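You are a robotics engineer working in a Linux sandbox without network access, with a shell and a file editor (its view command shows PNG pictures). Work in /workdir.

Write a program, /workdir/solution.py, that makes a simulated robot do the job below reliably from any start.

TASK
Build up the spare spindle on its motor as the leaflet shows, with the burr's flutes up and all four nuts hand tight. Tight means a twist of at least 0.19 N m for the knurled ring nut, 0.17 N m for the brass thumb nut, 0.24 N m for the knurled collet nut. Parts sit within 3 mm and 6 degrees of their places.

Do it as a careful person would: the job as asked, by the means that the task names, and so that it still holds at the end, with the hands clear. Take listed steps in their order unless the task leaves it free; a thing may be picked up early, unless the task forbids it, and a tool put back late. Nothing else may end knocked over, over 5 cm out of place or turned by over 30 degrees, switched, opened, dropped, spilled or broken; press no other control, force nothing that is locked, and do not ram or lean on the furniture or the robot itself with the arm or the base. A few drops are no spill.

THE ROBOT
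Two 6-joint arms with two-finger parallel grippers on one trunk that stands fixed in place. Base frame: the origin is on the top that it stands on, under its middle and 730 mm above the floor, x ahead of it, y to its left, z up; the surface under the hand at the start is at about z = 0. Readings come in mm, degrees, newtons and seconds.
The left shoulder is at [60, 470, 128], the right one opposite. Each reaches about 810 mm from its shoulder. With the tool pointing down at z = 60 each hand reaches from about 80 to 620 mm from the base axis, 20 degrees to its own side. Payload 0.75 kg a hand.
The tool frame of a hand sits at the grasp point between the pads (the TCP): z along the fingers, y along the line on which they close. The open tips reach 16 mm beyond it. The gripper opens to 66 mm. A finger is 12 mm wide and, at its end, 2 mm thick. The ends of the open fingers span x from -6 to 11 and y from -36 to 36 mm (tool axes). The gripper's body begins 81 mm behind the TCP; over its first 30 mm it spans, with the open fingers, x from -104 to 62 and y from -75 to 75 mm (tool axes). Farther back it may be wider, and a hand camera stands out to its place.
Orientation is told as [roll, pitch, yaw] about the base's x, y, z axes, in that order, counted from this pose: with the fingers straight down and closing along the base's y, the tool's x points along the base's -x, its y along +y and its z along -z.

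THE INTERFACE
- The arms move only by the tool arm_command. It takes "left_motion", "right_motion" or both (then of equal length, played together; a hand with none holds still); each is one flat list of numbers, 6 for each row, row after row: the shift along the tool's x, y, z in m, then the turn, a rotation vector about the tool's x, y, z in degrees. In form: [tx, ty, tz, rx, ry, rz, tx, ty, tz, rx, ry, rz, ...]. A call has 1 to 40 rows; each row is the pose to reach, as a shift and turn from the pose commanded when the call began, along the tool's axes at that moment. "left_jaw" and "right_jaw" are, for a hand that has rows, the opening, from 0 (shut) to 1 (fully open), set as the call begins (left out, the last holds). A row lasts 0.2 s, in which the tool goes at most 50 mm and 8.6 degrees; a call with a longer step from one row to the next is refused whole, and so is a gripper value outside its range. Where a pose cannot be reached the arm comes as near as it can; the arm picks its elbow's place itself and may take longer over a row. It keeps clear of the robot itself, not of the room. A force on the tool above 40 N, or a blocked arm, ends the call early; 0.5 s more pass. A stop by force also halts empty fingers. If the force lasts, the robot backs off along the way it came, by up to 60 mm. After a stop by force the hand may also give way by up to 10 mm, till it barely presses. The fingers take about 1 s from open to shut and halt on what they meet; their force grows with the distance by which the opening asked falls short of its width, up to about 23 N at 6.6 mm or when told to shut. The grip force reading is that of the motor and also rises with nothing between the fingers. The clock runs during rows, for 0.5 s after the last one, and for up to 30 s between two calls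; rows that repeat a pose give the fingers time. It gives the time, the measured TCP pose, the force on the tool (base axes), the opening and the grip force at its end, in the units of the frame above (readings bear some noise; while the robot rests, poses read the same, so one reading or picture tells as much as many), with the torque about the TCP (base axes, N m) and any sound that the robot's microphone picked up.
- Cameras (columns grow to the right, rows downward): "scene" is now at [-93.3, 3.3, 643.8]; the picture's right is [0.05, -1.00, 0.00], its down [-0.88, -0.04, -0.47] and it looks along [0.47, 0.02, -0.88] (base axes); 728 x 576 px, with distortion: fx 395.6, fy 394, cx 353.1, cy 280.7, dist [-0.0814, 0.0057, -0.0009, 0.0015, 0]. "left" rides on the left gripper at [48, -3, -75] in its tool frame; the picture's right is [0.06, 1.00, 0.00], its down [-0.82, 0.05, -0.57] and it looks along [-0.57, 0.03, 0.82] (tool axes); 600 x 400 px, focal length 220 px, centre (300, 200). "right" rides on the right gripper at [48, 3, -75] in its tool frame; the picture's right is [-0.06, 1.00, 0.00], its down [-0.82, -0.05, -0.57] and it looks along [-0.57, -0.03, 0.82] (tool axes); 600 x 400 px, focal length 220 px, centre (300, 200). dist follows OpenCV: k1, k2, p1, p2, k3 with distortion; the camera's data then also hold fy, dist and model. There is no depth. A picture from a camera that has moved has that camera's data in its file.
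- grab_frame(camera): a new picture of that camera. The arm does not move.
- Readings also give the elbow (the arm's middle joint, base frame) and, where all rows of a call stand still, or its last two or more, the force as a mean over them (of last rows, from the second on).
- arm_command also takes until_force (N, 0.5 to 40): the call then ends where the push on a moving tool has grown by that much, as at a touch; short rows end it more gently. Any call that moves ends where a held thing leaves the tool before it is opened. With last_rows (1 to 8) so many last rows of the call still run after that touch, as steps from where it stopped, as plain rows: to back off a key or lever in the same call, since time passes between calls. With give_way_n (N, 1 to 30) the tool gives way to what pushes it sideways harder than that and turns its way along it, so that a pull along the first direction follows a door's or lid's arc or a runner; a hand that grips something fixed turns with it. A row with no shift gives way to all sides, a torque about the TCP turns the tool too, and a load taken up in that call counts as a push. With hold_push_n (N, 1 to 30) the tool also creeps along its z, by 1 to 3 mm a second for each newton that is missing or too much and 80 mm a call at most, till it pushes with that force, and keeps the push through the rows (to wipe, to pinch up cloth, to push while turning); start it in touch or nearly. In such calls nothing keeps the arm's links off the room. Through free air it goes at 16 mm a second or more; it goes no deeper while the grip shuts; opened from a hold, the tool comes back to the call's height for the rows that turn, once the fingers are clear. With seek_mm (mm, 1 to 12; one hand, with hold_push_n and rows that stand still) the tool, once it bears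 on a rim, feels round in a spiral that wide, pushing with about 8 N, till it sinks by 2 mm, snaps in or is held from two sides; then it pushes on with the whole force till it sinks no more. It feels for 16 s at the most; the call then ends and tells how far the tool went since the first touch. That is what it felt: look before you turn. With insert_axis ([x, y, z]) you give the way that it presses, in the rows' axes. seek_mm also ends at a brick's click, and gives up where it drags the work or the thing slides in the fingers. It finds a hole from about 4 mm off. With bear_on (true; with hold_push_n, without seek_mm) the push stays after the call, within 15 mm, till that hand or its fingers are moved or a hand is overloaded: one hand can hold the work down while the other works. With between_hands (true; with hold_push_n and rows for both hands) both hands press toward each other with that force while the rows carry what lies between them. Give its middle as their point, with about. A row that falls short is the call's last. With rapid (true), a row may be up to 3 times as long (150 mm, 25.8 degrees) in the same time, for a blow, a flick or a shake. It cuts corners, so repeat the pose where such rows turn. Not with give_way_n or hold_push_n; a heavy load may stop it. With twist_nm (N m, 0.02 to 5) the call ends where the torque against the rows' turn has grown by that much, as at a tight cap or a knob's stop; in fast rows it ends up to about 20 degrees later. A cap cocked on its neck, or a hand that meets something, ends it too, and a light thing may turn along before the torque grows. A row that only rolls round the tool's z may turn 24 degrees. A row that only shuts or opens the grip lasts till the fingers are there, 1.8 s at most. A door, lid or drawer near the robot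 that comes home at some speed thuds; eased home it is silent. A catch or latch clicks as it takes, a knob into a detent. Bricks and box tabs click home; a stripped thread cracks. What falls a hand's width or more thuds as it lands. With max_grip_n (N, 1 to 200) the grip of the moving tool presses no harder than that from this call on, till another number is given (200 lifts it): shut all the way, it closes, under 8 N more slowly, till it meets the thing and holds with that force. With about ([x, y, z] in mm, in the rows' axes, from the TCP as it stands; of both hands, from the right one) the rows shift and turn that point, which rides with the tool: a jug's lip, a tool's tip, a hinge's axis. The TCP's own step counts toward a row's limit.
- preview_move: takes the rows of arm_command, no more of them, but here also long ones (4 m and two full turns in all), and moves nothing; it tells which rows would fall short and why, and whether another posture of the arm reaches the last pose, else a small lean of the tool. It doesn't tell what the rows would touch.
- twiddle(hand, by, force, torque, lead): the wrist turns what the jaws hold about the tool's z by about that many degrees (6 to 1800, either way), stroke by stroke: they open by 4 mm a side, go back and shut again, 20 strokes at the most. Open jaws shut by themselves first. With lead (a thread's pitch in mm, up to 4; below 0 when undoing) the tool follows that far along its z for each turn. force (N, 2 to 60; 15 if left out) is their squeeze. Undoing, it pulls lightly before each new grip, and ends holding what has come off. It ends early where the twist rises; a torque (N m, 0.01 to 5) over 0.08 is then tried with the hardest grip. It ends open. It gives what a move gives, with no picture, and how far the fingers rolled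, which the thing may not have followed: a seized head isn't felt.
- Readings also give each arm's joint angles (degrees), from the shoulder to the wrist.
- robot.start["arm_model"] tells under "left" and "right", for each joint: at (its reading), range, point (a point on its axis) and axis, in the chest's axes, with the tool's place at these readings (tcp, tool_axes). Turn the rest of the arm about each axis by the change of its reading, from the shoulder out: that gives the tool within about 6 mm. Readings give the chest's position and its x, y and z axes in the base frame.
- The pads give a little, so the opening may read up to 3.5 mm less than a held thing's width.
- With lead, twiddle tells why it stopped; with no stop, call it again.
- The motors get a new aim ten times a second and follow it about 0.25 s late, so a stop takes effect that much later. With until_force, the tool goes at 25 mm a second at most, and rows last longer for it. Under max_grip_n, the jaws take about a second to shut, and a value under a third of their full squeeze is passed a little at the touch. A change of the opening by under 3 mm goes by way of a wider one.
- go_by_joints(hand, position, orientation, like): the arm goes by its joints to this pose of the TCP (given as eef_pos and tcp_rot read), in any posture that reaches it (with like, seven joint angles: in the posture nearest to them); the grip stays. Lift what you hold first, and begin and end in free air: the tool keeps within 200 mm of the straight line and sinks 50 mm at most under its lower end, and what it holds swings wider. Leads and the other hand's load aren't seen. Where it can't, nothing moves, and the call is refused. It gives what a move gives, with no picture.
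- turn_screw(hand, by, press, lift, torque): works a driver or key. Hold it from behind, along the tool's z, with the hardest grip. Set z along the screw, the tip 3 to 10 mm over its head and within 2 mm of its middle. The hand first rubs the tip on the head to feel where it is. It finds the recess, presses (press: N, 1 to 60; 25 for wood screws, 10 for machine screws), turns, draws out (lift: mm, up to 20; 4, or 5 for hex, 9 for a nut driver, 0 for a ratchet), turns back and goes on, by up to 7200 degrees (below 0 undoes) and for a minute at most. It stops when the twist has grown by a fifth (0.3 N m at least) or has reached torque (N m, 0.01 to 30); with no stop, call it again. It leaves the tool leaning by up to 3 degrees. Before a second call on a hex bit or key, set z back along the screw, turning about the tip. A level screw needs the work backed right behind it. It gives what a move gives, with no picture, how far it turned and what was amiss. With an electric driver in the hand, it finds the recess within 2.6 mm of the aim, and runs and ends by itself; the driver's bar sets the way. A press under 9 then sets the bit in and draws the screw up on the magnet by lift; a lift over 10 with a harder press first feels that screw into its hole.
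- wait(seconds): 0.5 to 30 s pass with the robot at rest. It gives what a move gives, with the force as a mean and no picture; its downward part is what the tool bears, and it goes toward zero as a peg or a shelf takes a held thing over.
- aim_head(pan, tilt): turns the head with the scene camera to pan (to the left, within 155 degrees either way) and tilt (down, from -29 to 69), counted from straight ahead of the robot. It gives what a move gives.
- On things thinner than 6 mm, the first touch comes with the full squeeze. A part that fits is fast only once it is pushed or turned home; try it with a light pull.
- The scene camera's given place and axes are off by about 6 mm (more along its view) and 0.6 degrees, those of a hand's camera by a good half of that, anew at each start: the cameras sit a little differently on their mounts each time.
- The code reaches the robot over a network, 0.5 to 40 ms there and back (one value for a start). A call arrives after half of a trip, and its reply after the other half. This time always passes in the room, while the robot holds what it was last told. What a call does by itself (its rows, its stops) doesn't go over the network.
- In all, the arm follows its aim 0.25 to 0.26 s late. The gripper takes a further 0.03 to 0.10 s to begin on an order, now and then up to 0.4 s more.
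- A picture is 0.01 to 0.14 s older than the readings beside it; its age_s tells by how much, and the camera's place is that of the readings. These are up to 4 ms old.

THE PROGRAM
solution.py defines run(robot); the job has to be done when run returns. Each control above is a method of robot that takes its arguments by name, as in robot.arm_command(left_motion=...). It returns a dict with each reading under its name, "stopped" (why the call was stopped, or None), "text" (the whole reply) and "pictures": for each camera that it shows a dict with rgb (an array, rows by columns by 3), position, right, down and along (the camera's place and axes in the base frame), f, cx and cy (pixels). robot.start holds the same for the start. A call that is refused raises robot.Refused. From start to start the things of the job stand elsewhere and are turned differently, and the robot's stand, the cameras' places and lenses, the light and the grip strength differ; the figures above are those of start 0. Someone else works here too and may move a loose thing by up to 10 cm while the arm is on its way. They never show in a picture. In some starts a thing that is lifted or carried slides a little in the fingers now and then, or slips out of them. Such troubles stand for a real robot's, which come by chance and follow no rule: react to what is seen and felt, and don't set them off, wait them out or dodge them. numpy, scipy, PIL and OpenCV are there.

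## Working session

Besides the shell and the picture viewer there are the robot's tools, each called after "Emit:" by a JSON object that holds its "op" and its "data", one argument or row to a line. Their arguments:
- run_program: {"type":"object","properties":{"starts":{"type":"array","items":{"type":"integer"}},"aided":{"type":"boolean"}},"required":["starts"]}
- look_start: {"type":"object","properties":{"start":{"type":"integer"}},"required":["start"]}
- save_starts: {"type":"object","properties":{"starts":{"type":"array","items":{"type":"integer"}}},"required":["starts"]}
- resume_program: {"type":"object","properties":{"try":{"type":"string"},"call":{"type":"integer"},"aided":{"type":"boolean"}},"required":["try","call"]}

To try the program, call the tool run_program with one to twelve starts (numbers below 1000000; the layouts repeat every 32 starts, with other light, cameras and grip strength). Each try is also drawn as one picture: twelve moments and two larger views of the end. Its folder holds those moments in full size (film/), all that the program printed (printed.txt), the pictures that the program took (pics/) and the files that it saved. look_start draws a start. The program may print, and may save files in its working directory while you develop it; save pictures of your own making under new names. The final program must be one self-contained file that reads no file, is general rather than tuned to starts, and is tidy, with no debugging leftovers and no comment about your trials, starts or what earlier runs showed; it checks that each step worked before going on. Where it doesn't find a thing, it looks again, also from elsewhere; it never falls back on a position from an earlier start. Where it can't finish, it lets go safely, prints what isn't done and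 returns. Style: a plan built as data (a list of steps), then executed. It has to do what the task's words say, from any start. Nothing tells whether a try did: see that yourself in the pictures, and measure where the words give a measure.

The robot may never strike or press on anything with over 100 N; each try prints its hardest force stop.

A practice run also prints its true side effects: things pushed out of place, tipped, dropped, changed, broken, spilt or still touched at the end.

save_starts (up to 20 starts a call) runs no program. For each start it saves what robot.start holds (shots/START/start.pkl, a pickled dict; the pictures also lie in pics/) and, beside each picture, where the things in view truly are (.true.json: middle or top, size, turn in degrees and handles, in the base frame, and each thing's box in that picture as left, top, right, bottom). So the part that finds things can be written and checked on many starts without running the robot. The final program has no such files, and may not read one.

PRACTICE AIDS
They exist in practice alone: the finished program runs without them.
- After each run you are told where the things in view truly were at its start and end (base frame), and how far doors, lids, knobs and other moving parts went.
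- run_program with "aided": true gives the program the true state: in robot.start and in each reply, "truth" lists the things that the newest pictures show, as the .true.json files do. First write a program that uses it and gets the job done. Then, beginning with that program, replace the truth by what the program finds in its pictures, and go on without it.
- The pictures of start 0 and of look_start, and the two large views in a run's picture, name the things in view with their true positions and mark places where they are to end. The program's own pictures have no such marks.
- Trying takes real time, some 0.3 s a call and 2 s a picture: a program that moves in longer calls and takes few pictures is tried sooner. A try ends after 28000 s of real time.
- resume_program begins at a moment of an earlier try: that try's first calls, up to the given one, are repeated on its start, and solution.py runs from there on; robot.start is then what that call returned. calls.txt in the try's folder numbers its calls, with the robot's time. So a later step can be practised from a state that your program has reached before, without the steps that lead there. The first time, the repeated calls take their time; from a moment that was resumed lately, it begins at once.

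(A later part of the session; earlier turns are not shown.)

```bash
cd /workdir/dev; cat a_geom.py b_shape.py c_view.py
```

```text
"""Builds up the spare spindle on its motor, step by step as the leaflet shows.

Every part is known by its shape. It is found in the pictures, fitted edge by edge,
picked up, measured again in the fingers and led to its place by eye and by feel.
Lengths are in mm and angles in degrees; a pose is a 4 x 4 matrix.
"""
import contextlib
import functools
import itertools
import math
from dataclasses import dataclass, field, replace

import cv2
import numpy as np
from scipy.spatial.transform import Rotation

# ---------------------------------------------------------------- poses

UP = np.array([0.0, 0.0, 1.0])
DOWN = np.diag([-1.0, 1.0, -1.0])
HANDS = ("left", "right")
norm = np.linalg.norm


def turn(vector):
    return cv2.Rodrigues(np.radians(np.asarray(vector, float)))[0]


def rx(angle):
    return turn((angle, 0, 0))


def ry(angle):
    return turn((0, angle, 0))


def rz(angle):
    return turn((0, 0, angle))


def rotvec(R):
    return Rotation.from_matrix(R[:3, :3]).as_rotvec(degrees=True)


def pose(R=np.eye(3), p=(0, 0, 0)):
    T = np.eye(4)
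    T[:3, :3], T[:3, 3] = R, p
    return T


def shift(x=0.0, y=0.0, z=0.0):
    return pose(p=(x, y, z))


def inv(T):
    return pose(T[:3, :3].T, -T[:3, :3].T @ T[:3, 3])


def carry(T, points):
    return np.asarray(points, float) @ T[:3, :3].T + T[:3, 3]


def nudged(T, step):
    """T shifted by step[:3] and turned by step[3:], along its own axes."""
    return T @ pose(turn(step[3:]), step[:3])


def between(A, B):
    """The step that nudges A into B."""
    D = inv(A) @ B
    return np.r_[D[:3, 3], rotvec(D)]


def unit(v):
    return v / np.maximum(norm(v, axis=-1, keepdims=True), 1e-9)


def angle(a, b):
    return float(np.degrees(np.arccos(np.clip(unit(a) @ unit(b), -1, 1))))


def swing(a, b):
    """The least rotation that turns direction a into b."""
    axis = np.cross(a, b)
    if norm(axis) < 1e-9:
        axis = np.cross(a, (1.0, 0.3, 0.1))
    return turn(unit(axis) * angle(a, b))


def heading(v):
    return float(np.degrees(np.arctan2(v[1], v[0])))


def level(degrees):
    """The level direction, or directions, at these headings."""
    radians = np.radians(degrees)
    return np.array([np.cos(radians), np.sin(radians), 0 * radians]).T


def wrap(degrees, period=360.0):
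    return (degrees + period / 2) % period - period / 2
from a_geom import *

# ---------------------------------------------------------------- shapes

QUARTER_TURN = rz(-90)
SLABS = np.array([[1, 0], [0, 1], [0.5 ** 0.5, 0.5 ** 0.5], [0.5 ** 0.5, -0.5 ** 0.5]])


@functools.cache
def round_about(core, radius, step):
    """Points of a rectangle, and normals that lead from them to evenly spread points of its swollen outline."""
    count = max(2, round(np.pi * radius / 2 / step))
    turned = (np.arange(4 * count) + 0.5) * np.pi / 2 / count
    out = np.c_[np.cos(turned), np.sin(turned), 0 * turned]
    base = np.sign(out) * (*core, 0)
    for k, side in itertools.product((0, 1), (-1, 1)):
        count = round(2 * core[k] / step)
        way = np.tile(side * np.eye(3)[1 - k], (count, 1))
        along = np.outer((np.arange(count) + 0.5) * 2 / max(count, 1) - 1, core[k] * np.eye(3)[k])
        base, out = np.r_[base, along + way * core[1 - k]], np.r_[out, way]
    return base, out


@dataclass
class Solid:
    """An upright piece: a rectangle of half sides `core`, swollen by `r` (`r_top` at its top)."""
    z0: float
    z1: float
    r: float
    core: tuple = (0.0, 0.0)
    at: tuple = (0.0, 0.0)
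    r_top: float = None
    holes: tuple = ()        # (x, y, radius), open at the top
    holes_below: tuple = None
    lines: tuple = ()        # (z, radius) of painted rings
    rims: tuple = (True, True)
    bevel: float = 0.0       # by which the lower edges seem to stand above the foot

    def __post_init__(self):
        self.r_top = self.r if self.r_top is None else self.r_top
        self.holes_below = self.holes if self.holes_below is None else self.holes_below

    def outline(self, r, z, step):
        """Points round the piece at height z, and the outward normal at each."""
        base, out = round_about(self.core, self.r, step)
        return base + r * out + (*self.at, z), out

    def edges(self, eye, step):
        """(points, tangents) of the rims and flanks that face the eye."""
        found = []
        slope = (self.r_top - self.r) / (self.z1 - self.z0)
        faces = ((self.z0, self.r, -1, self.holes_below), (self.z1, self.r_top, 1, self.holes))
        for (z, r, way, holes), sharp in zip(faces, self.rims):
            facing = (eye[2] - z) * way > 0
            if sharp:
                p, out = self.outline(r, z + self.bevel * (way < 0), step)
                keep = facing | (((eye - p) * (out - slope * UP)).sum(1) > 0)
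                found.append((p[keep], out[keep] @ QUARTER_TURN))
            rings = [(*self.at, radius) for height, radius in self.lines if height == z and facing]
            for x, y, radius in list(holes) + rings:
                p, out = Solid(0, 1, radius, at=(x, y)).outline(radius, z + self.bevel * (way < 0), step * 0.7)
                found.append((p, out @ QUARTER_TURN))
        n = max(1, round((self.z1 - self.z0) / step))
        rise = (np.arange(n) + 0.5) / n * (self.z1 - self.z0)
        for corner in itertools.product((-1, 1), repeat=2) if any(self.core) else [(0, 0)]:
            centre = np.multiply(corner, self.core) + self.at
            to_eye = eye[:2] - centre
            cosine = (self.r + slope * (eye[2] - self.z0)) / max(norm(to_eye), 1e-6)
            for side in (-1, 1) if abs(cosine) < 0.97 else ():
                out = level(heading(to_eye) + side * np.degrees(np.arccos(cosine)))
                if (out[:2] * corner >= 0).all():
                    along = UP + slope * out
                    found.append((np.r_[centre, self.z0] + self.r * out + rise[:, None] * along, np.tile(along, (n, 1))))
        return found

    def hull(self):
        """Points enough to draw the piece's silhouette."""
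        step = max(4.0, max(*self.core, self.z1 - self.z0) / 8)
        return np.concatenate([self.outline(self.r + t * (self.r_top - self.r), self.z0 + t * (self.z1 - self.z0), step)[0]
                               for t in np.linspace(0, 1, 2 + int((self.z1 - self.z0) / 40))])

    def hides(self, points, eye, skin=0.2):
        """Which of the points this piece hides from the eye."""
        p = points - (*self.at, 0)
        d = eye - points
        d[np.abs(d) < 1e-9] = 1e-9
        r = min(self.r, self.r_top) - skin
        ends = np.array([(self.z0 + skin - p[:, 2]) / d[:, 2], (self.z1 - skin - p[:, 2]) / d[:, 2]])
        near, far = np.maximum(ends.min(0), 0), np.minimum(ends.max(0), 1)
        if any(self.core):
            half = np.abs(SLABS) @ self.core + r * np.abs(SLABS).max(1)
            off, rate = p[:, :2] @ SLABS.T, d[:, :2] @ SLABS.T + 1e-12
            mid, span = -off / rate, half / np.abs(rate)
            near, far = np.maximum(near, (mid - span).max(1)), np.minimum(far, (mid + span).min(1))
        else:
            a, b = (d[:, :2] ** 2).sum(1), (p[:, :2] * d[:, :2]).sum(1)
            span = np.sqrt(np.maximum(b * b - a * ((p[:, :2] ** 2).sum(1) - r * r), 0))
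            near, far = np.maximum(near, (-b - span) / a), np.minimum(far, (-b + span) / a)
        hidden = far > near + 1e-6
        for (x, y, above), (_, _, below) in zip(self.holes, self.holes_below):
            ends = points + np.array([near, far])[:, :, None] * d
            bore = np.where(ends[..., 2] > (self.z0 + self.z1) / 2, above, below) + skin
            hidden &= (np.hypot(ends[..., 0] - x, ends[..., 1] - y) > bore).any(0)
        return hidden

    def skin(self, step):
        """Points spread over the flank and the two faces, with their normals."""
        found = []
        for t in np.linspace(0, 1, max(2, round((self.z1 - self.z0) / step) + 1)):
            found.append(self.outline(self.r + t * (self.r_top - self.r), self.z0 + t * (self.z1 - self.z0), step))
        half = np.add(self.core, max(self.r, self.r_top))
        xy = np.array(list(itertools.product(*(np.linspace(-h, h, max(3, round(2 * h / step) + 1)) for h in half)))) + self.at
        for z, r, way, holes in ((self.z0, self.r, -1, self.holes_below), (self.z1, self.r_top, 1, self.holes)):
            keep = norm(np.maximum(np.abs(xy - self.at) - self.core, 0), axis=1) < r
            for x, y, radius in holes:
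                keep &= norm(xy - (x, y), axis=1) > radius
            found.append((np.c_[xy[keep], np.full(keep.sum(), z)], np.tile(way * UP, (keep.sum(), 1))))
        return tuple(np.concatenate(part) for part in zip(*found))


class Shape:
    """A rigid body made of solids."""

    def __init__(self, *solids):
        self.solids = solids
        corners = np.array([(*(np.add(s.at, way * np.add(s.core, max(s.r, s.r_top)))), z)
                            for s in solids for way, z in ((-1, s.z0), (1, s.z1))])
        self.low, self.high = corners.min(0), corners.max(0)
        self.middle, self.radius = (self.low + self.high) / 2, norm(self.high - self.low) / 2

    @functools.cache
    def skin(self, step):
        return tuple(np.concatenate(part) for part in zip(*(solid.skin(step) for solid in self.solids)))

    def cloud(self):
        return Cloud(self.skin(4)[0])

    def hides(self, points, eye):
        return np.any([solid.hides(points, eye) for solid in self.solids], axis=0)

    def edges(self, eye, step):
        """Points and tangents of the edges that show from the eye."""
        found = [edge for solid in self.solids for edge in solid.edges(eye, step)]
        points, tangents = (np.concatenate(part) for part in zip(*found))
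        keep = ~self.hides(points, eye)
        return points[keep], tangents[keep]


@dataclass(eq=False)
class Body:
    """A shape at its place."""
    shape: Shape
    T: np.ndarray

    @property
    def middle(self):
        return carry(self.T, self.shape.middle)

    def hides(self, points, eye):
        rays, to_middle = eye - points, self.middle - points
        along = np.clip((rays * to_middle).sum(1) / (rays ** 2).sum(1), 0, 1)
        near = norm(to_middle - along[:, None] * rays, axis=1) < self.shape.radius
        if near.any():
            near[near] = self.shape.hides(carry(inv(self.T), points[near]), carry(inv(self.T), eye))
        return near


class Group:
    """Some bodies at their places, as one shape whose edges can be fitted."""

    def __init__(self, *bodies):
        self.bodies, self.middle = bodies, bodies[0].middle

    def edges(self, eye, step):
        found = []
        for body in self.bodies:
            points, tangents = body.shape.edges(carry(inv(body.T), eye), step)
            points, tangents = carry(body.T, points), tangents @ body.T[:3, :3].T
            keep = ~np.any([other.hides(points, eye) & (other is not body) for other in self.bodies], axis=0)
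            found.append((points[keep], tangents[keep]))
        return tuple(np.concatenate(part) for part in zip(*found))


class Cloud:
    """Points in small bunches, so that those far from anything are passed over at once."""

    def __init__(self, points, size=16):
        bunches = [points]
        while len(bunches[0]) > size:
            bunches = [half for bunch in bunches
                       for half in np.array_split(bunch[np.argsort(bunch[:, np.ptp(bunch, axis=0).argmax()])], 2)]
        self.bunches = np.array([bunch[np.arange(size) % len(bunch)] for bunch in bunches])
        self.middles = self.bunches.mean(1)
        self.radii = norm(self.bunches - self.middles[:, None], axis=2).max(1)


class Obstacles:
    """The solids of some bodies, for asking how near things come to them."""

    def __init__(self, bodies):
        pairs = [(body, solid) for body in bodies for solid in body.shape.solids]
        self.into = np.array([inv(body.T @ shift(*s.at, (s.z0 + s.z1) / 2))[:3] for body, s in pairs])
        self.sizes = np.array([(*s.core, (s.z1 - s.z0) / 2, max(s.r, s.r_top)) for _, s in pairs])

    @staticmethod
    def outside(into, sizes, points):
        x, y, z = np.moveaxis(np.abs(into[:, :, :3] @ np.swapaxes(points, -1, -2) + into[:, :, 3:]) - sizes[:, :3, None], 1, 0)
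        side = np.sqrt(np.maximum(x, 0) ** 2 + np.maximum(y, 0) ** 2) + np.minimum(np.maximum(x, y), 0) - sizes[:, 3:]
        return np.sqrt(np.maximum(side, 0) ** 2 + np.maximum(z, 0) ** 2) + np.minimum(np.maximum(side, z), 0)

    def distance(self, points):
        """How far each point is from the nearest solid (negative inside)."""
        return self.outside(self.into, self.sizes, points).min(0)

    def room(self, cloud, T, within=12.0):
        """How near a cloud at the pose T comes; more than `within` is not worked out."""
        into = self.into @ T
        rough = self.outside(into, self.sizes, cloud.middles)
        solids, bunches = np.nonzero(rough - cloud.radii < min(within, (rough + cloud.radii).min()))
        return self.outside(into[solids], self.sizes[solids], cloud.bunches[bunches]).min(initial=within)
from b_shape import *

# ---------------------------------------------------------------- pictures


class View:
    """One picture, and where its camera stood."""

    def __init__(self, picture, camera):
        self.f, self.centre = picture["f"], np.array([picture["cx"], picture["cy"]]) - 0.5
        self.camera = camera
        rgb = np.ascontiguousarray(picture["rgb"][:, :, :3])
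        if picture.get("dist") is not None:
            given, plain = (np.array([[self.f, 0, self.centre[0]], [0, fy, self.centre[1]], [0, 0, 1]])
                            for fy in (picture.get("fy", self.f), self.f))
            rgb = cv2.undistort(rgb, given, np.array(picture["dist"], float), None, plain)
        self.rgb = rgb
        self.soft = cv2.GaussianBlur(rgb.astype(np.float32), (0, 0), 0.6)
        self.size = np.array(rgb.shape[1::-1])
        self.unmask()

    @property
    def eye(self):
        return self.camera[:3, 3]

    def project(self, points):
        q = carry(inv(self.camera), points)
        return np.where(q[..., 2:] > 5, q[..., :2] / np.maximum(q[..., 2:], 5) * self.f + self.centre, -1e4)

    def rays(self, uv):
        uv = (np.asarray(uv, float) - self.centre) / self.f
        return np.concatenate([uv, np.ones_like(uv[..., :1])], -1) @ self.camera[:3, :3].T

    def on_level(self, uv, z):
        rays = self.rays(uv)
        return self.eye + rays * (z - self.eye[2]) / np.minimum(rays[..., 2:], -1e-6)

    def read(self, image, uv):
        u, v = (np.clip(uv[..., k] + 0.5, 0, self.size[k] - 1).astype(np.int32) for k in (0, 1))
        return image[v, u]

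    def outline(self, points, grow=0):
        """A mask of the hull of the points."""
        uv, mask = self.project(points), np.zeros_like(self.open)
        uv = np.clip(uv[uv[:, 0] > -1e4], -9000, 9000)
        if len(uv) > 2:
            hull = cv2.convexHull(uv.round().astype(np.int32))
            cv2.fillConvexPoly(mask, hull, 1)
            cv2.polylines(mask, [hull], True, 1, 2 * grow + 1)
        return mask

    def shows(self, points, covers=()):
        seen = self.read(self.open, self.project(points)) > 0
        for body in covers:
            if seen.any():
                seen[seen] = ~body.hides(points[seen], self.eye)
        return seen

    def unmask(self):
        self.open = np.pad(np.ones(self.size[::-1] - 8, np.uint8), 4)
        self.__dict__.pop("grain", None)

    def discount(self, bodies, covers=()):
        """Masks the edges of these bodies, so that they do not pass for those of other things."""
        lines = np.zeros_like(self.open)
        for body in bodies:
            for uv in self.project(carry(body.T, self.trace(body, [*bodies, *covers], 1.5)[0])):
                cv2.circle(lines, uv.round().astype(int).tolist(), 2, 1, -1)
        self.open = self.open & (1 - lines)
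        self.__dict__.pop("grain", None)

    def grain(self):
        """At each pixel a vector: its length tells how clear the edge is, its angle is twice the edge's."""
        light = np.log(cv2.GaussianBlur(self.soft, (0, 0), 0.7) + 25)
        plain = light.mean(2, keepdims=True)
        light = 0.6 * plain + 4 * (light - plain)
        gx, gy = (cv2.Sobel(light, -1, k, 1 - k, scale=1 / 8) for k in (1, 0))
        xx, yy, xy = (cv2.transform(a * b, np.ones((1, 3))) for a, b in ((gx, gx), (gy, gy), (gx, gy)))
        scale = self.open / (xx + yy + 0.05 ** 2)
        return cv2.GaussianBlur(cv2.merge([(xx - yy) * scale, 2 * xy * scale]), (0, 0), 1.0)

    def tones(self):
        """The picture with changes of hue, which shadows do not make, brought out."""
        light = np.log(self.soft + 25)
        return 0.8 * self.soft.mean(2, keepdims=True) + 400 * (light - light.mean(2, keepdims=True))

    def trace(self, body, covers=(), spacing=3.0):
        """The body's edges that this picture should show, in the body's frame."""
        eye = carry(inv(body.T), self.eye)
        step = 1.2 ** round(math.log(max(spacing * norm(eye - body.shape.middle) / self.f, 1.0), 1.2))
        points, tangents = body.shape.edges(eye, step)
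        keep = self.shows(carry(body.T, points), covers)
        return points[keep], tangents[keep]

    def linearise(self, T, points, tangents):
        """Pixels and normals of edge points, and how the pixels move as the body is nudged."""
        X = inv(self.camera) @ T
        q = carry(X, points)
        depth = np.maximum(q[:, 2:], 5)
        flat = q[:, :2] / depth
        by_shift = (X[None, :2, :3] - flat[:, :, None] * X[2, :3]) * (self.f / depth)[:, :, None]
        by_turn = np.radians(np.cross(points[:, None], by_shift))
        along = unit((by_shift * tangents[:, None]).sum(2))
        return flat * self.f + self.centre, along[:, ::-1] * (1, -1), np.concatenate([by_shift, by_turn], 2)

    def nearest_edges(self, uv, normals, reach):
        """For each pixel the way along its normal to an edge, and how clear that edge is."""
        s = np.arange(-reach - 1, reach + 1.01, 0.5)
        at = (uv[:, None] + s[None, :, None] * normals[:, None]).astype(np.float32)
        colours = cv2.remap(self.tones, at, None, cv2.INTER_CUBIC, borderMode=cv2.BORDER_REPLICATE)
        slope = norm(colours[:, 2:] - colours[:, :-2], axis=2)
        peak = (slope[:, 1:-1] >= slope[:, 2:]) & (slope[:, 1:-1] > slope[:, :-2])
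        merit = peak * np.minimum(slope[:, 1:-1], 25) * np.exp(-(s[2:-2] / reach) ** 2)
        i, k = np.arange(len(uv)), merit.argmax(1) + 1
        before, top, after = slope[i, k - 1], slope[i, k], slope[i, k + 1]
        way = s[k + 1] + 0.25 * (before - after) / np.minimum(before - 2 * top + after, -1e-6)
        return np.clip(way, -reach, reach), np.clip((top - 2) / 8, 0, 1) * (merit.max(1) > 0)


def edge_scores(body, views, steps, covers=(), spacing=4.0):
    """For each nudge of the body, how much edge lies under its edges; and how many points were tried."""
    scores, count = np.zeros(len(steps)), 0
    for view in views:
        points, tangents = view.trace(body, covers, spacing)
        uv, normals, moves = view.linearise(body.T, points, tangents)
        twice = np.c_[normals[:, 0] ** 2 - normals[:, 1] ** 2, 2 * normals[:, 0] * normals[:, 1]].astype(np.float32)
        if len(points):
            moved = cv2.gemm(steps.astype(np.float32), moves.reshape(-1, 6).T.astype(np.float32), 1, None, 0)
            found = cv2.remap(view.grain, moved.reshape(len(steps), -1, 2) + uv.astype(np.float32), None, cv2.INTER_NEAREST)
            scores += np.einsum("mnk,nk->m", found, twice)
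        count += len(points)
    return scores, count


@dataclass
class Fit:
    T: np.ndarray
    sharpness: np.ndarray     # inverse covariance that the edges alone give
    share: float              # of the edge points that were found
    count: int


def fit(body, views, spread, covers=(), reaches=(4, 3, 2, 1.5), start=None, spacing=3.0):
    """Lays the body's edges on those of the pictures; `spread` is the covariance of body.T."""
    T, belief = body.T if start is None else start, np.linalg.inv(spread)
    for index, reach in enumerate(reaches):
        if index in (0, len(reaches) - 2):
            traces = [(view, *view.trace(Body(body.shape, T), covers, spacing)) for view in views]
        rows = []
        for view, points, tangents in traces:
            if len(points):
                uv, normals, moves = view.linearise(T, points, tangents)
                rows.append(((moves * normals[:, :, None]).sum(1), *view.nearest_edges(uv, normals, reach)))
        if not rows:
            return Fit(T, np.zeros((6, 6)), 0.0, 0)
        J, way, clear = (np.concatenate(part) for part in zip(*rows))
        step, pull = np.zeros(6), belief @ between(T, body.T)
        for _ in range(5):
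            weight = clear / (1 + ((way - J @ step) / (0.2 + reach / 4)) ** 2) ** 2
            sharpness = J.T @ (J * weight[:, None])
            step = np.linalg.solve(sharpness + belief, J.T @ (weight * way) + pull)
        T = nudged(T, step)
    return Fit(T, sharpness, float(np.mean(clear * (np.abs(way - J @ step) < 0.7))), len(way))


def scatter(spread, count):
    """Nudges drawn from a covariance, the same ones at each call."""
    return np.random.default_rng(0).multivariate_normal(np.zeros(6), spread, count, method="eigh")


def spread_of(*sigmas):
    return np.diag(np.square(np.array(sigmas, float)))


def spread_about(spread, T):
    """A covariance of nudges of the pose T, told as nudges of the frame that T is given in."""
    R = T[:3, :3]
    A = np.block([[R, np.radians(np.cross(T[:3, 3], R.T).T)], [np.zeros((3, 3)), R]])
    return A @ spread @ A.T
```

```bash
cd /workdir/dev; cat d_arm.py e_parts.py
```

```text
from c_view import *

# ---------------------------------------------------------------- the arms

SHOULDERS = {"left": np.array([60.0, 470.0, 128.0]), "right": np.array([60.0, -470.0, 128.0])}
UPPER_ARM, ELBOW_OFFSET, FOREARM, WRIST = 300.0, 60.0, 300.0, 199.7
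LOWEST = np.array([-125.0, -100.0, 22.0, -165.0, 12.0, -168.0])
HIGHEST = np.array([125.0, 67.0, 165.0, 165.0, 121.0, 168.0])
LENSES = {"left": pose(turn((-28.07, -26.44, 83.62)), (47.9, -3.0, -74.0)),
          "right": pose(turn((-26.87, -28.49, 90.17)), (47.9, 2.9, -74.3))}
JAW, TIP = 66.0, 16.2
PLAY = np.array([0.15, 0.62, 0.3, 0.11, 0.15, 0.06])      # by which friction holds each joint back
LEEWAY = np.array([4.0, 3.0, 7.0, 8.0, 4.0, 6.0])         # from these working limits to the joints' ends

# The arm as a chain of single motions: (which of the six, joint or None, fixed amount, how far it may be off).
CHAIN = (
    (0, None, 0, 7.0), (1, None, 0, 7.0), (2, None, 0, 4.0), (3, None, 0, 0.4), (4, None, 0, 0.4),
    (5, 0, 0, 2.2), (3, None, 0, 0.3), (0, None, 0, 1.0), (4, 1, 0, 1.2),
    (0, None, ELBOW_OFFSET, 1.0), (2, None, UPPER_ARM, 2.0), (3, None, 0, 0.15), (4, 2, 0, 1.2),
    (2, None, FOREARM, 2.0), (0, None, 0, 0.5), (1, None, 0, 0.7), (5, 3, 0, 2.2), (4, 4, 0, 2.2),
    (3, None, 0, 0.15), (2, None, WRIST, 1.5), (5, 5, 0, 3.0))
JOINTS = [k for k, link in enumerate(CHAIN) if link[1] is not None]
DOUBT = np.array([link[3] for link in CHAIN] + [0.6, 0.6, 0.6, 0.3, 0.3, 0.3])

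# One finger: x, y outward from the pad, z. Its outline at some heights, and the edges its camera sees.
FINGER = ((16.5, -4.0, 8.0, 0.0, 2.0), (-35.0, -19.5, 19.0, 4.8, 24.5), (-55.0, -26.0, 22.0, 6.8, 32.0),
          (-81.0, -26.0, 24.0, 8.0, 36.0))
FINGER_EDGES = np.array([
    [5.85, 0, 16.14, -3.85, 0.2, 16.18], [-2.26, 0.39, 14.43, -24.19, 6.18, -49.54],
    [8.36, 1.7, 16.81, 18.8, 24.29, -35.02], [7.1, 5.1, -27.69, 10.64, 7.33, -46.91],
    [13.28, 7.07, -46.35, 20.61, 8.16, -54.19], [7.47, 8.07, -55.4, 18.69, 8.37, -55.26]]).reshape(-1, 2, 3)
PALM = Shape(Solid(-108, -81, 2, (21, 73)), Solid(-200, -108, 10, (22, 32)),
             Solid(-105, -72, 2, (15, 16), (45, 0)), Solid(-86, -74, 4, (18, 0), (18, 0)),
             Solid(-150, -105, 2, (43, 21), (-68, 0)), Solid(-105, -94, 2, (21, 21), (-83, 0)))


class Trouble(Exception):
    """A move or a step did not come out as it should."""


class Lost(Trouble):
    """A part is no longer where it was: in the fingers, on the bench or on the motor."""


class Hopeless(Trouble):
    """Every way that is known has been tried."""


def link_pose(which, amount):
    T = np.eye(4)
    if which < 3:
        T[which, 3] = amount
    else:
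        i, j, c, s = (which + 1) % 3, (which + 2) % 3, math.cos(math.radians(amount)), math.sin(math.radians(amount))
        T[i, i], T[i, j], T[j, i], T[j, j] = c, -s, s, c
    return T


def link_poses(shoulder, q, errors=np.zeros(len(CHAIN))):
    """The frame after each motion of the chain; the last one is the tool."""
    frames = [shoulder]
    for (which, joint, amount, _), error in zip(CHAIN, errors):
        amount = (amount if joint is None else q[joint]) + error
        frames.append(frames[-1] @ link_pose(which, amount) if amount else frames[-1])
    return frames[1:]


def joints_for(T):
    """Joint angles that put the tool of a faultless arm at T, told from its shoulder; the elbow is up."""
    x, y, z = (T[:3, 3] - WRIST * T[:3, 2]).tolist()
    upper, offset = math.hypot(UPPER_ARM, ELBOW_OFFSET), math.atan2(ELBOW_OFFSET, UPPER_ARM)
    bend = math.acos(min(1, max(-1, (x * x + y * y + z * z - upper ** 2 - FOREARM ** 2) / (2 * upper * FOREARM))))
    lift = math.atan2(math.hypot(x, y), z) - math.atan2(FOREARM * math.sin(bend), upper + FOREARM * math.cos(bend))
    waist = math.atan2(y, x)
    c, s, cf, sf = math.cos(waist), math.sin(waist), math.cos(lift + bend), math.sin(lift + bend)
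    M = (np.array([[c * cf, s * cf, -sf], [-s, c, 0], [c * sf, s * sf, cf]]) @ T[:3, :3]).tolist()
    return np.degrees([waist, lift - offset, bend + offset,
                       math.atan2(M[1][2], M[0][2]), math.acos(max(-1, min(1, M[2][2]))), math.atan2(M[2][1], -M[2][0])])


def joint_room(q):
    """Degrees between a posture and the nearest limit; the wrist also keeps off the waist's axis."""
    return float(min(np.minimum(q - LOWEST, HIGHEST - q).min(), (wrist_reach(q) - 60) / 4))


def wrist_reach(q):
    lift, bend = np.radians(q[1:3])
    return UPPER_ARM * math.sin(lift) + ELBOW_OFFSET * math.cos(lift) + FOREARM * math.sin(lift + bend)


def droop(q):
    """By how much the arm's own weight draws the joints past their aim."""
    return np.array([0, 0.003 * (wrist_reach(q) - 270), 0, 0, 0.15, 0])


def both_fingers(points, gap):
    points = points + (0, gap / 2, 0)
    return np.r_[points, points * (1, -1, 1)]


@functools.cache
def finger_skin():
    heights = np.r_[np.arange(16.5, -8, -3.0), np.arange(-11, -82, -7.0)]
    rings = np.array([np.interp(-heights, -np.array(FINGER)[:, 0], column) for column in np.array(FINGER).T]).T
    return np.array([(x, y, z) for z, x0, x1, y0, y1 in rings
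                     for x in np.linspace(x0, x1, 7) for y in np.linspace(y0, y1, 4)
                     if x in (x0, x1) or y in (y0, y1)])


@functools.cache
def hand_clouds(*gaps):
    """The fingertips at these openings, and the rest of the hand."""
    fingers = np.concatenate([both_fingers(finger_skin(), gap) for gap in gaps])
    tips = fingers[:, 2] > -5
    return Cloud(fingers[tips]), Cloud(np.r_[fingers[~tips], PALM.skin(6)[0]], 32)


class FingerEdges:
    """The open fingers as a shape that can be fitted in their own camera's picture."""
    middle = np.zeros(3)

    @staticmethod
    def edges(eye, step):
        share = np.linspace(0.12, 0.88, 14)[:, None, None]
        points = (FINGER_EDGES[:, 0] * (1 - share) + FINGER_EDGES[:, 1] * share).reshape(-1, 3)
        tangents = np.tile(unit(FINGER_EDGES[:, 1] - FINGER_EDGES[:, 0]), (len(share), 1))
        return both_fingers(points, JAW), both_fingers(tangents, 0)


def camera_of(picture):
    axes = np.c_[picture["right"], picture["down"], picture["along"]]
    return pose(Rotation.from_matrix(axes).as_matrix(), picture["position"])


class Arm:
    """One arm: where its tool truly is, learnt from its pictures of the motor, and how to move it there.

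    True poses are told in the bench's frame; `q` are joint angles as the motors read them.
    """

    def __init__(self, robot, hand, stand):
        self.robot, self.hand = robot, hand
        self.shoulder = pose(p=SHOULDERS[hand])
        self.root = stand @ self.shoulder
        self.note(robot.start)
        self.aim = self.read_pose
        picture = robot.start["pictures"][hand]
        self.told_lens = inv(self.read_pose) @ camera_of(picture)
        self.lens = self.find_lens(picture)
        self.errors, self.doubt = np.zeros(len(DOUBT)), np.diag(DOUBT ** 2)
        self.sights, self.drift = [], np.eye(4)
        self.sag = np.zeros(6)    # what has to be added to each joint's aim, as the last moves have shown
        self.jaw = JAW            # the opening last asked for
        self.load = None          # what it holds, placed in the tool's frame

    # -- readings

    def note(self, reply):
        self.reply = reply
        roll, pitch, yaw = reply[self.hand + "_tcp_rot"]
        self.read_pose = pose(rz(yaw) @ ry(pitch) @ rx(roll) @ DOWN, reply[self.hand + "_eef_pos"])
        self.q = joints_for(inv(self.shoulder) @ self.read_pose)
        self.gap, self.twist = reply[self.hand + "_finger_gap"], reply[self.hand + "_wrist_torque"][2]
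        self.presses = reply[self.hand + "_wrist_force"][2] > 3.5
        self.force = reply[self.hand + "_wrist_force"]  # dev

    @property
    def tool(self):
        return self.tool_at(self.q)

    def tool_at(self, q):
        return self.drift @ link_poses(self.root, q, self.errors)[-1]

    def rough_joints(self, T):
        return joints_for(inv(self.root) @ T) - self.errors[JOINTS]

    def joints(self, T, rounds=3):
        """The readings at which the tool is truly at T."""
        home = inv(self.root)
        q = wanted = joints_for(home @ T)
        for _ in range(rounds):
            q = q + wrap(wanted - joints_for(home @ self.tool_at(q)))
        return q

    # -- learning where the hand is

    def find_lens(self, picture):
        """Where the camera sits on the hand, from the fingers in its picture."""
        view, fingers = View(picture, LENSES[self.hand]), Body(FingerEdges, np.eye(4))
        steps = np.array([(*xyz, 0, 0, 0) for xyz in itertools.product(np.arange(-11, 11.1, 0.8), repeat=3)])
        start = nudged(fingers.T, steps[edge_scores(fingers, [view], steps)[0].argmax()])
        found = fit(fingers, [view], spread_of(4, 4, 4, 0.15, 0.15, 0.15), start=start)
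        return inv(found.T) @ LENSES[self.hand]

    def camera_at(self, q):
        """The camera's pose, and how it moves with each error of the chain."""
        frames = link_poses(self.root, q, self.errors)
        camera = nudged(frames[-1] @ self.lens, self.errors[-6:])
        moves = np.zeros((6, len(DOUBT)))
        for k, (frame, which) in enumerate(zip(frames + [camera] * 6, [link[0] for link in CHAIN] + list(range(6)))):
            axis = frame[:3, which % 3]
            moves[:, k] = np.r_[axis, 0, 0, 0] if which < 3 else np.r_[np.radians(np.cross(frame[:3, 3], axis)), axis]
        return camera, moves

    @property
    def mount(self):
        return nudged(self.lens, self.errors[-6:])

    def snap(self):
        """A new picture, placed by what is known of the arm, with the fingers masked."""
        picture = self.robot.grab_frame(camera=self.hand)["pictures"][self.hand]
        self.q = joints_for(inv(self.shoulder) @ camera_of(picture) @ inv(self.told_lens))
        view = View(picture, self.mount)
        for finger in np.split(both_fingers(finger_skin(), self.gap), 2):
            view.open[view.outline(finger, 2) > 0] = 0
        view.q, view.camera = self.q, self.camera_at(self.q)[0]
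        return view

    def sight(self, view, rig, covers=()):
        """Fits the rig in a picture and learns from it; tells whether it was there."""
        camera, moves = self.camera_at(view.q)
        floor = spread_about(spread_of(0.2, 0.2, 0.2, 0.05, 0.05, 0.05), camera)
        spread = moves @ self.doubt @ moves.T + floor
        view.camera, start, self.drift = camera, rig.T, np.eye(4)
        found = fit(rig, [view], 4 * spread, covers, (3, 2, 1.5), start, 4)
        if found.share < 0.85 or len(self.sights) < 5:
            spread = spread + 9 * floor
            for size in (1.7, 0.15, 0.02):
                steps = scatter(spread * size, 1200)
                start = nudged(start, steps[edge_scores(Body(rig.shape, start), [view], steps, covers, 9)[0].argmax()])
            second = fit(rig, [view], 4 * spread, covers, (6, 4, 3, 2, 1.5), start, 4)
            found = second if second.share > found.share + 0.03 else found
        view.share = found.share
        if found.share * found.count < (80 if len(self.sights) < 3 else 30) or found.share < 0.45:
            return False
        view.camera = inv(found.T) @ camera
        self.sights.append((view.q, view.camera, np.linalg.solve(np.eye(6) + found.sharpness @ floor, found.sharpness)))
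        self.learn()
        self.drift = view.camera @ inv(self.camera_at(view.q)[0])
        return True

    def learn(self):
        """The errors of the chain that best explain all sights so far."""
        for _ in range(3 if len(self.sights) < 6 else 1):
            sharpness, pull = np.diag(DOUBT ** -2), -self.errors / DOUBT ** 2
            for q, seen, weight in self.sights:
                camera, moves = self.camera_at(q)
                miss = between(np.eye(4), seen @ inv(camera))
                if len(self.sights) > 4 and q is not self.sights[-1][0]:
                    weight = weight / (1 + miss @ weight @ miss / 20)
                sharpness += moves.T @ weight @ moves
                pull += moves.T @ weight @ miss
            self.doubt = np.linalg.inv(sharpness)
            self.errors = self.errors + self.doubt @ pull

    # -- moving

    def rows(self, aims):
        return (np.array([between(self.aim, T) for T in aims]) * (1e-3, 1e-3, 1e-3, 1, 1, 1)).ravel().tolist()

    def refuses(self, T):
        """Whether the robot would keep the tool from a pose near the arm's own foot."""
        inward = (self.root - T)[:3, 3] * (1, 1, 0)
        if norm(inward) > 230:
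            return False
        aim = link_poses(self.shoulder, self.joints(shift(*6 * unit(inward)) @ T))[-1]
        return "no clear posture" in self.robot.preview_move(**{self.hand + "_motion": self.rows([aim])})["text"]

    def order(self, aims, jaw=None, **options):
        """Sends poses, as the robot reads them, as rows. Tells why it stopped, if it did."""
        if jaw is not None:
            self.jaw = min(jaw, JAW)
            options[self.hand + "_jaw"] = float(self.jaw / JAW)
        while aims:
            sent = list(itertools.takewhile(lambda T: norm(between(self.aim, T)[3:]) < 178, aims[:40]))
            self.note(self.robot.arm_command(**{self.hand + "_motion": self.rows(sent)}, **options))
            stopped, short = self.reply["stopped"], "out of reach" in self.reply["text"]
            if stopped or short:
                self.aim_at(self.read_pose)
                if self.load and "left the tool" in str(stopped):
                    name, self.load = self.load.kind.name, None
                    raise Lost(f"the {name} slipped from the fingers")
                if short:
                    raise Trouble(f"the {self.hand} arm fell short of its way")
                return stopped
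            self.aim, aims = sent[-1], aims[len(sent):]
        return None

    def aim_at(self, T):
        """Gives the arm its aim outright, for a call that is cut short leaves it unknown."""
        self.aim, angles = T, Rotation.from_matrix(T[:3, :3] @ DOWN).as_euler("xyz", degrees=True)
        with contextlib.suppress(self.robot.Refused):
            self.note(self.robot.go_by_joints(hand=self.hand, position=T[:3, 3].tolist(), orientation=angles.tolist(),
                                              like=list(self.reply[self.hand + "_joint angles"])))

    def follow(self, path, jaw=None, free=True, **options):
        """Moves through postures. Each joint is aimed past its goal by what its friction takes.

        The miss at the end is learnt; if the hand is not free, then only that in height, and only while it bears on nothing.
        """
        began = stuck = self.q
        told, aims, way = joints_for(inv(self.shoulder) @ self.aim), [self.aim], np.zeros(6)
        for q in path:
            moves = np.abs(q - stuck) > (0.025, 0.04, 0.04, 0.06, 0.06, 0.1)
            way, stuck = np.where(moves, np.sign(q - stuck), way), np.where(moves, q, stuck)
            before, told = told, np.clip(stuck - droop(stuck) + self.sag + way * PLAY, LOWEST - LEEWAY, HIGHEST + LEEWAY)
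            for pieces in itertools.count(1):
                piece = [link_poses(self.shoulder, before + (told - before) * (k + 1) / pieces)[-1] for k in range(pieces)]
                steps = [between(A, B) for A, B in itertools.pairwise(aims[-1:] + piece)]
                if all(norm(step[:3]) < 49.5 and norm(step[3:]) < 8.5 for step in steps):
                    break
            aims += piece
        stopped = self.order(aims[1:], jaw, **options)
        if not stopped and wrist_reach(stuck) > 200 and (free or not self.presses):
            trust = (0.6 if np.abs(stuck - began).max() > 15 else 0.4) if free else np.array([0, 0.3, 0.3, 0, 0, 0])
            self.sag = np.clip(self.sag + trust * np.clip(stuck - self.q, -0.8, 0.8) * np.abs(way), -1.2, 1.2)
        return stopped

    def glide(self, T, step=12.0, jaw=None, rests=0, **options):
        """Moves the tool straight to T, by about `step` a row."""
        start = self.tool
        move = between(start, T)
        rows = max(1, math.ceil(max(norm(move[:3]), 3 * norm(move[3:])) / step))
        path = [self.joints(nudged(start, move * (k + 1) / rows)) for k in range(rows)]
        if joint_room(path[-1]) < -3:
            raise Trouble(f"the {self.hand} arm cannot reach there")
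        return self.follow(path + path[-1:] * rests, jaw, **options)

    def settle(self, T, near=0.5, tries=4):
        """Corrects till the tool is that near T."""
        for _ in range(tries):
            miss = between(self.tool, T)
            if norm(miss[:3]) < near and norm(miss[3:]) < near + 0.3 or self.glide(T):
                break

    def steered(self, point, xy):
        """The tool's pose if the wrist alone, which has least friction, bends to bring a point of the tool over xy."""
        T = self.tool
        wrist = carry(T, (0, 0, -WRIST))
        lever = carry(T, point) - wrist
        return pose(p=wrist) @ pose(swing(lever, np.r_[xy - wrist[:2], lever[2]])) @ pose(p=-wrist) @ T

    def steer(self, point, xy, near=0.35, tries=4):
        for _ in range(tries):
            if norm(carry(self.tool, point)[:2] - xy) < near:
                break
            self.glide(self.steered(point, xy))

    def roll(self, degrees, rests=0, **options):
        """Turns the tool about its own axis, by the last joint alone."""
        count = max(1, math.ceil(abs(degrees) / 23.5))
        aims = [self.aim @ pose(rz(degrees * (k + 1) / count)) for k in range(count)]
        return self.order(aims + aims[-1:] * rests, **options)

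    def set_jaw(self, opening, rows=1):
        self.order([self.aim] * rows, opening)

    def grips(self, kind):
        """Whether the jaws stand as they would on a part of this kind; the pads give a little."""
        return abs(self.gap + 1.3 - kind.width) < 3
from d_arm import *

# ---------------------------------------------------------------- the kit

MAT, FLANGE, SHAFT_STEP, SHAFT_TOP, STUD_TOP = 12.0, 94.1, 164.5, 216.5, 190.5
STUDS, DOWEL_HOLES = ((0, 49), (0, -49)), ((28, 28), (-28, -28))
BURR_HOLE = (95, -290)

BOARD = Solid(0, MAT, 1, (128, 338), (15.2, 0), rims=(False, True))
RACK = Solid(MAT, 24.2, 3, (17.2, 97), (95, -209.7), rims=(False, True), holes_below=(),
             holes=((95, -130, 4.1), (95, -180, 4.1), (95, -235, 7.5), (*BURR_HOLE, 4.1)))
PLATE = Solid(MAT, 20.2, 2, (56.9, 66.8), rims=(False, True))
KIT_BOARD = Shape(BOARD, RACK, Solid(MAT, 12.3, 0.2, (7, 75), (-103.8, 0), rims=(False, True)))
MOTOR = Shape(
    PLATE,
    Solid(20, 78.5, 5, (30, 35), rims=(False, False)),
    Solid(78.5, FLANGE, 5.5, (32.5, 54.5), holes=tuple((*at, 4.7) for at in DOWEL_HOLES), holes_below=()),
    Solid(FLANGE, SHAFT_STEP, 12.3),
    Solid(SHAFT_STEP, SHAFT_TOP, 10.7, holes=((0, 0, 8.5),), holes_below=(), rims=(False, True)),
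    *(Solid(FLANGE, STUD_TOP, 2.7, at=at) for at in STUDS))
RIG = Shape(*KIT_BOARD.solids, *MOTOR.solids)

SHEET = Shape(Solid(-3, 0, 0.2, (148.5, 210), (148.5, 0), rims=(False, True)))
SHEET_FOOT = Shape(Solid(0, 6, 1, (96, 210), (96, 0)))
SHEET_LEAN = pose(ry(-60.3), (0, 0, 6))


def ring(height, outer, inner, **more):
    return Solid(0, height, outer, holes=((0, 0, inner),), bevel=1.15, **more)


@dataclass(eq=False)
class Kind:
    """A sort of part. Its frame is at the middle of its foot, with z along its axis."""
    name: str
    count: int
    colour: str
    shape: Shape
    width: float                  # where it is pinched
    heights: tuple                # at which it may be pinched, the best one first
    either_way: bool = False      # it is the same upside down
    round: bool = True            # else it is the same after half a turn
    lying: float = 90.0           # its tilt when it lies on its side


DOWEL = Kind("steel dowel", 2, "steel", Shape(Solid(0, 29.8, 3.8, bevel=0.9)), 8, (24, 15), either_way=True)
SHIELD = Kind("end shield", 1, "black", Shape(
    Solid(0, 10.2, 5, (33, 54.8), holes=tuple((*at, 4.3) for at in STUDS) + tuple((*at, 5) for at in DOWEL_HOLES),
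          holes_below=()),
    Solid(10.2, 22, 23, holes=((0, 0, 13.5),), holes_below=())), 46, (17,), round=False)
BEARING = Kind("ball bearing", 2, "red", Shape(ring(12, 23.4, 12.7, lines=((12, 15.8), (12, 19.9), (0, 15.8), (0, 19.9)))),
               47, (7,), either_way=True)
SPACER = Kind("brass spacer", 1, "brass", Shape(ring(15.75, 16.95, 13)), 34, (9,), either_way=True)
RING_NUT = Kind("knurled ring nut", 1, "blue", Shape(ring(10.8, 19.6, 12.9)), 40, (6.5,), either_way=True)
HOUSING = Kind("nose housing", 1, "steel", Shape(
    Solid(0, 76, 29, holes=((0, 0, 11.8),), holes_below=((0, 0, 24.4),), bevel=0.5),
    *(Solid(66.3, 76, 2, (9, 15), (0, side * 43), holes=((0, side * 49, 4.9),), holes_below=((0, side * 49, 3.8),))
      for side in (1, -1))), 58, (64, 48, 38, 30), round=False)
THUMB_NUT = Kind("brass thumb nut", 2, "brass", Shape(
    Solid(0, 4, 6.8, holes_below=((0, 0, 3.4),)),
    Solid(4, 14.7, 10.6, holes=((0, 0, 3.4),), holes_below=(), bevel=0.7)), 22, (10,))
DUST_RING = Kind("dust ring", 1, "orange", Shape(ring(9.75, 18.85, 11.2)), 38, (6,), either_way=True)
COLLET = Kind("spring collet", 1, "steel", Shape(
    Solid(0, 19, 6.2, r_top=8.5, holes_below=((0, 0, 4.5),), rims=(True, False)),
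    Solid(19, 27, 8.5, r_top=7.95, holes=((0, 0, 3.2),), holes_below=(), rims=(False, True))), 17, (23, 15), lying=84)
BURR = Kind("gold trimming burr", 1, "purple", Shape(
    Solid(0, 35.5, 2.75), Solid(35.5, 41.1, 4.25), Solid(41.1, 61.9, 3.95, rims=(False, True))), 8, (52,), lying=88)
COLLET_NUT = Kind("knurled collet nut", 1, "black", Shape(
    Solid(0, 20, 15.65, holes_below=((0, 0, 11),)),
    Solid(20, 24, 14.7, r_top=14.15, holes=((0, 0, 5.5),), holes_below=(), rims=(False, True))), 32, (13,))
KINDS = (SHIELD, HOUSING, BEARING, RING_NUT, DUST_RING, BURR, SPACER, THUMB_NUT, COLLET_NUT, COLLET, DOWEL)


class Part(Body):
    """A part of the kit, where it is thought to be."""

    def __init__(self, kind, T, flat=True):
        super().__init__(kind.shape, T)
        self.kind, self.flat = kind, flat
        self.score, self.share, self.fitted = 0.0, 0.0, False

    @property
    def tilt(self):
        tilt = angle(self.T[:3, 2], UP)
        return min(tilt, 180 - tilt) if self.kind.either_way else tilt

    def meets(self, other):
        """Whether the two would take up the same room."""
        return Obstacles([other]).room(self.shape.cloud, self.T) < -3


def ground(xy):
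    """The height of what a loose part would rest on."""
    heights = np.zeros(len(xy))
    for solid in (BOARD, RACK, PLATE):
        heights[(np.abs(xy - solid.at) < np.add(solid.core, solid.r)).all(1)] = solid.z1
    return heights


def rested(shape, R, xy):
    """The pose of a shape turned by R and let down with its middle over xy."""
    T = pose(R, np.r_[xy, 0] - R @ shape.middle)
    points = carry(T, shape.skin(4)[0])
    return shift(z=(ground(points[:, :2]) - points[:, 2]).max()) @ T


def fixtures(stand):
    """What the arms must keep off besides the kit: the table, the walls and the robot's own mast and feet."""
    room = Shape(Solid(-40, 0, 1, (900, 1200)), Solid(0, 1200, 1, (900, 50), (0, 640)), Solid(0, 1200, 1, (50, 1200), (430, 0)))
    mast = Shape(Solid(0, 25, 58, at=(8, 0)), Solid(0, 700, 32))
    feet = Shape(*(Solid(0, top, r, at=tuple(SHOULDERS[hand][:2])) for hand in HANDS for top, r in ((15, 108), (110, 80), (190, 70))))
    return [Body(room, np.eye(4)), Body(mast, stand), Body(feet, stand)]
```

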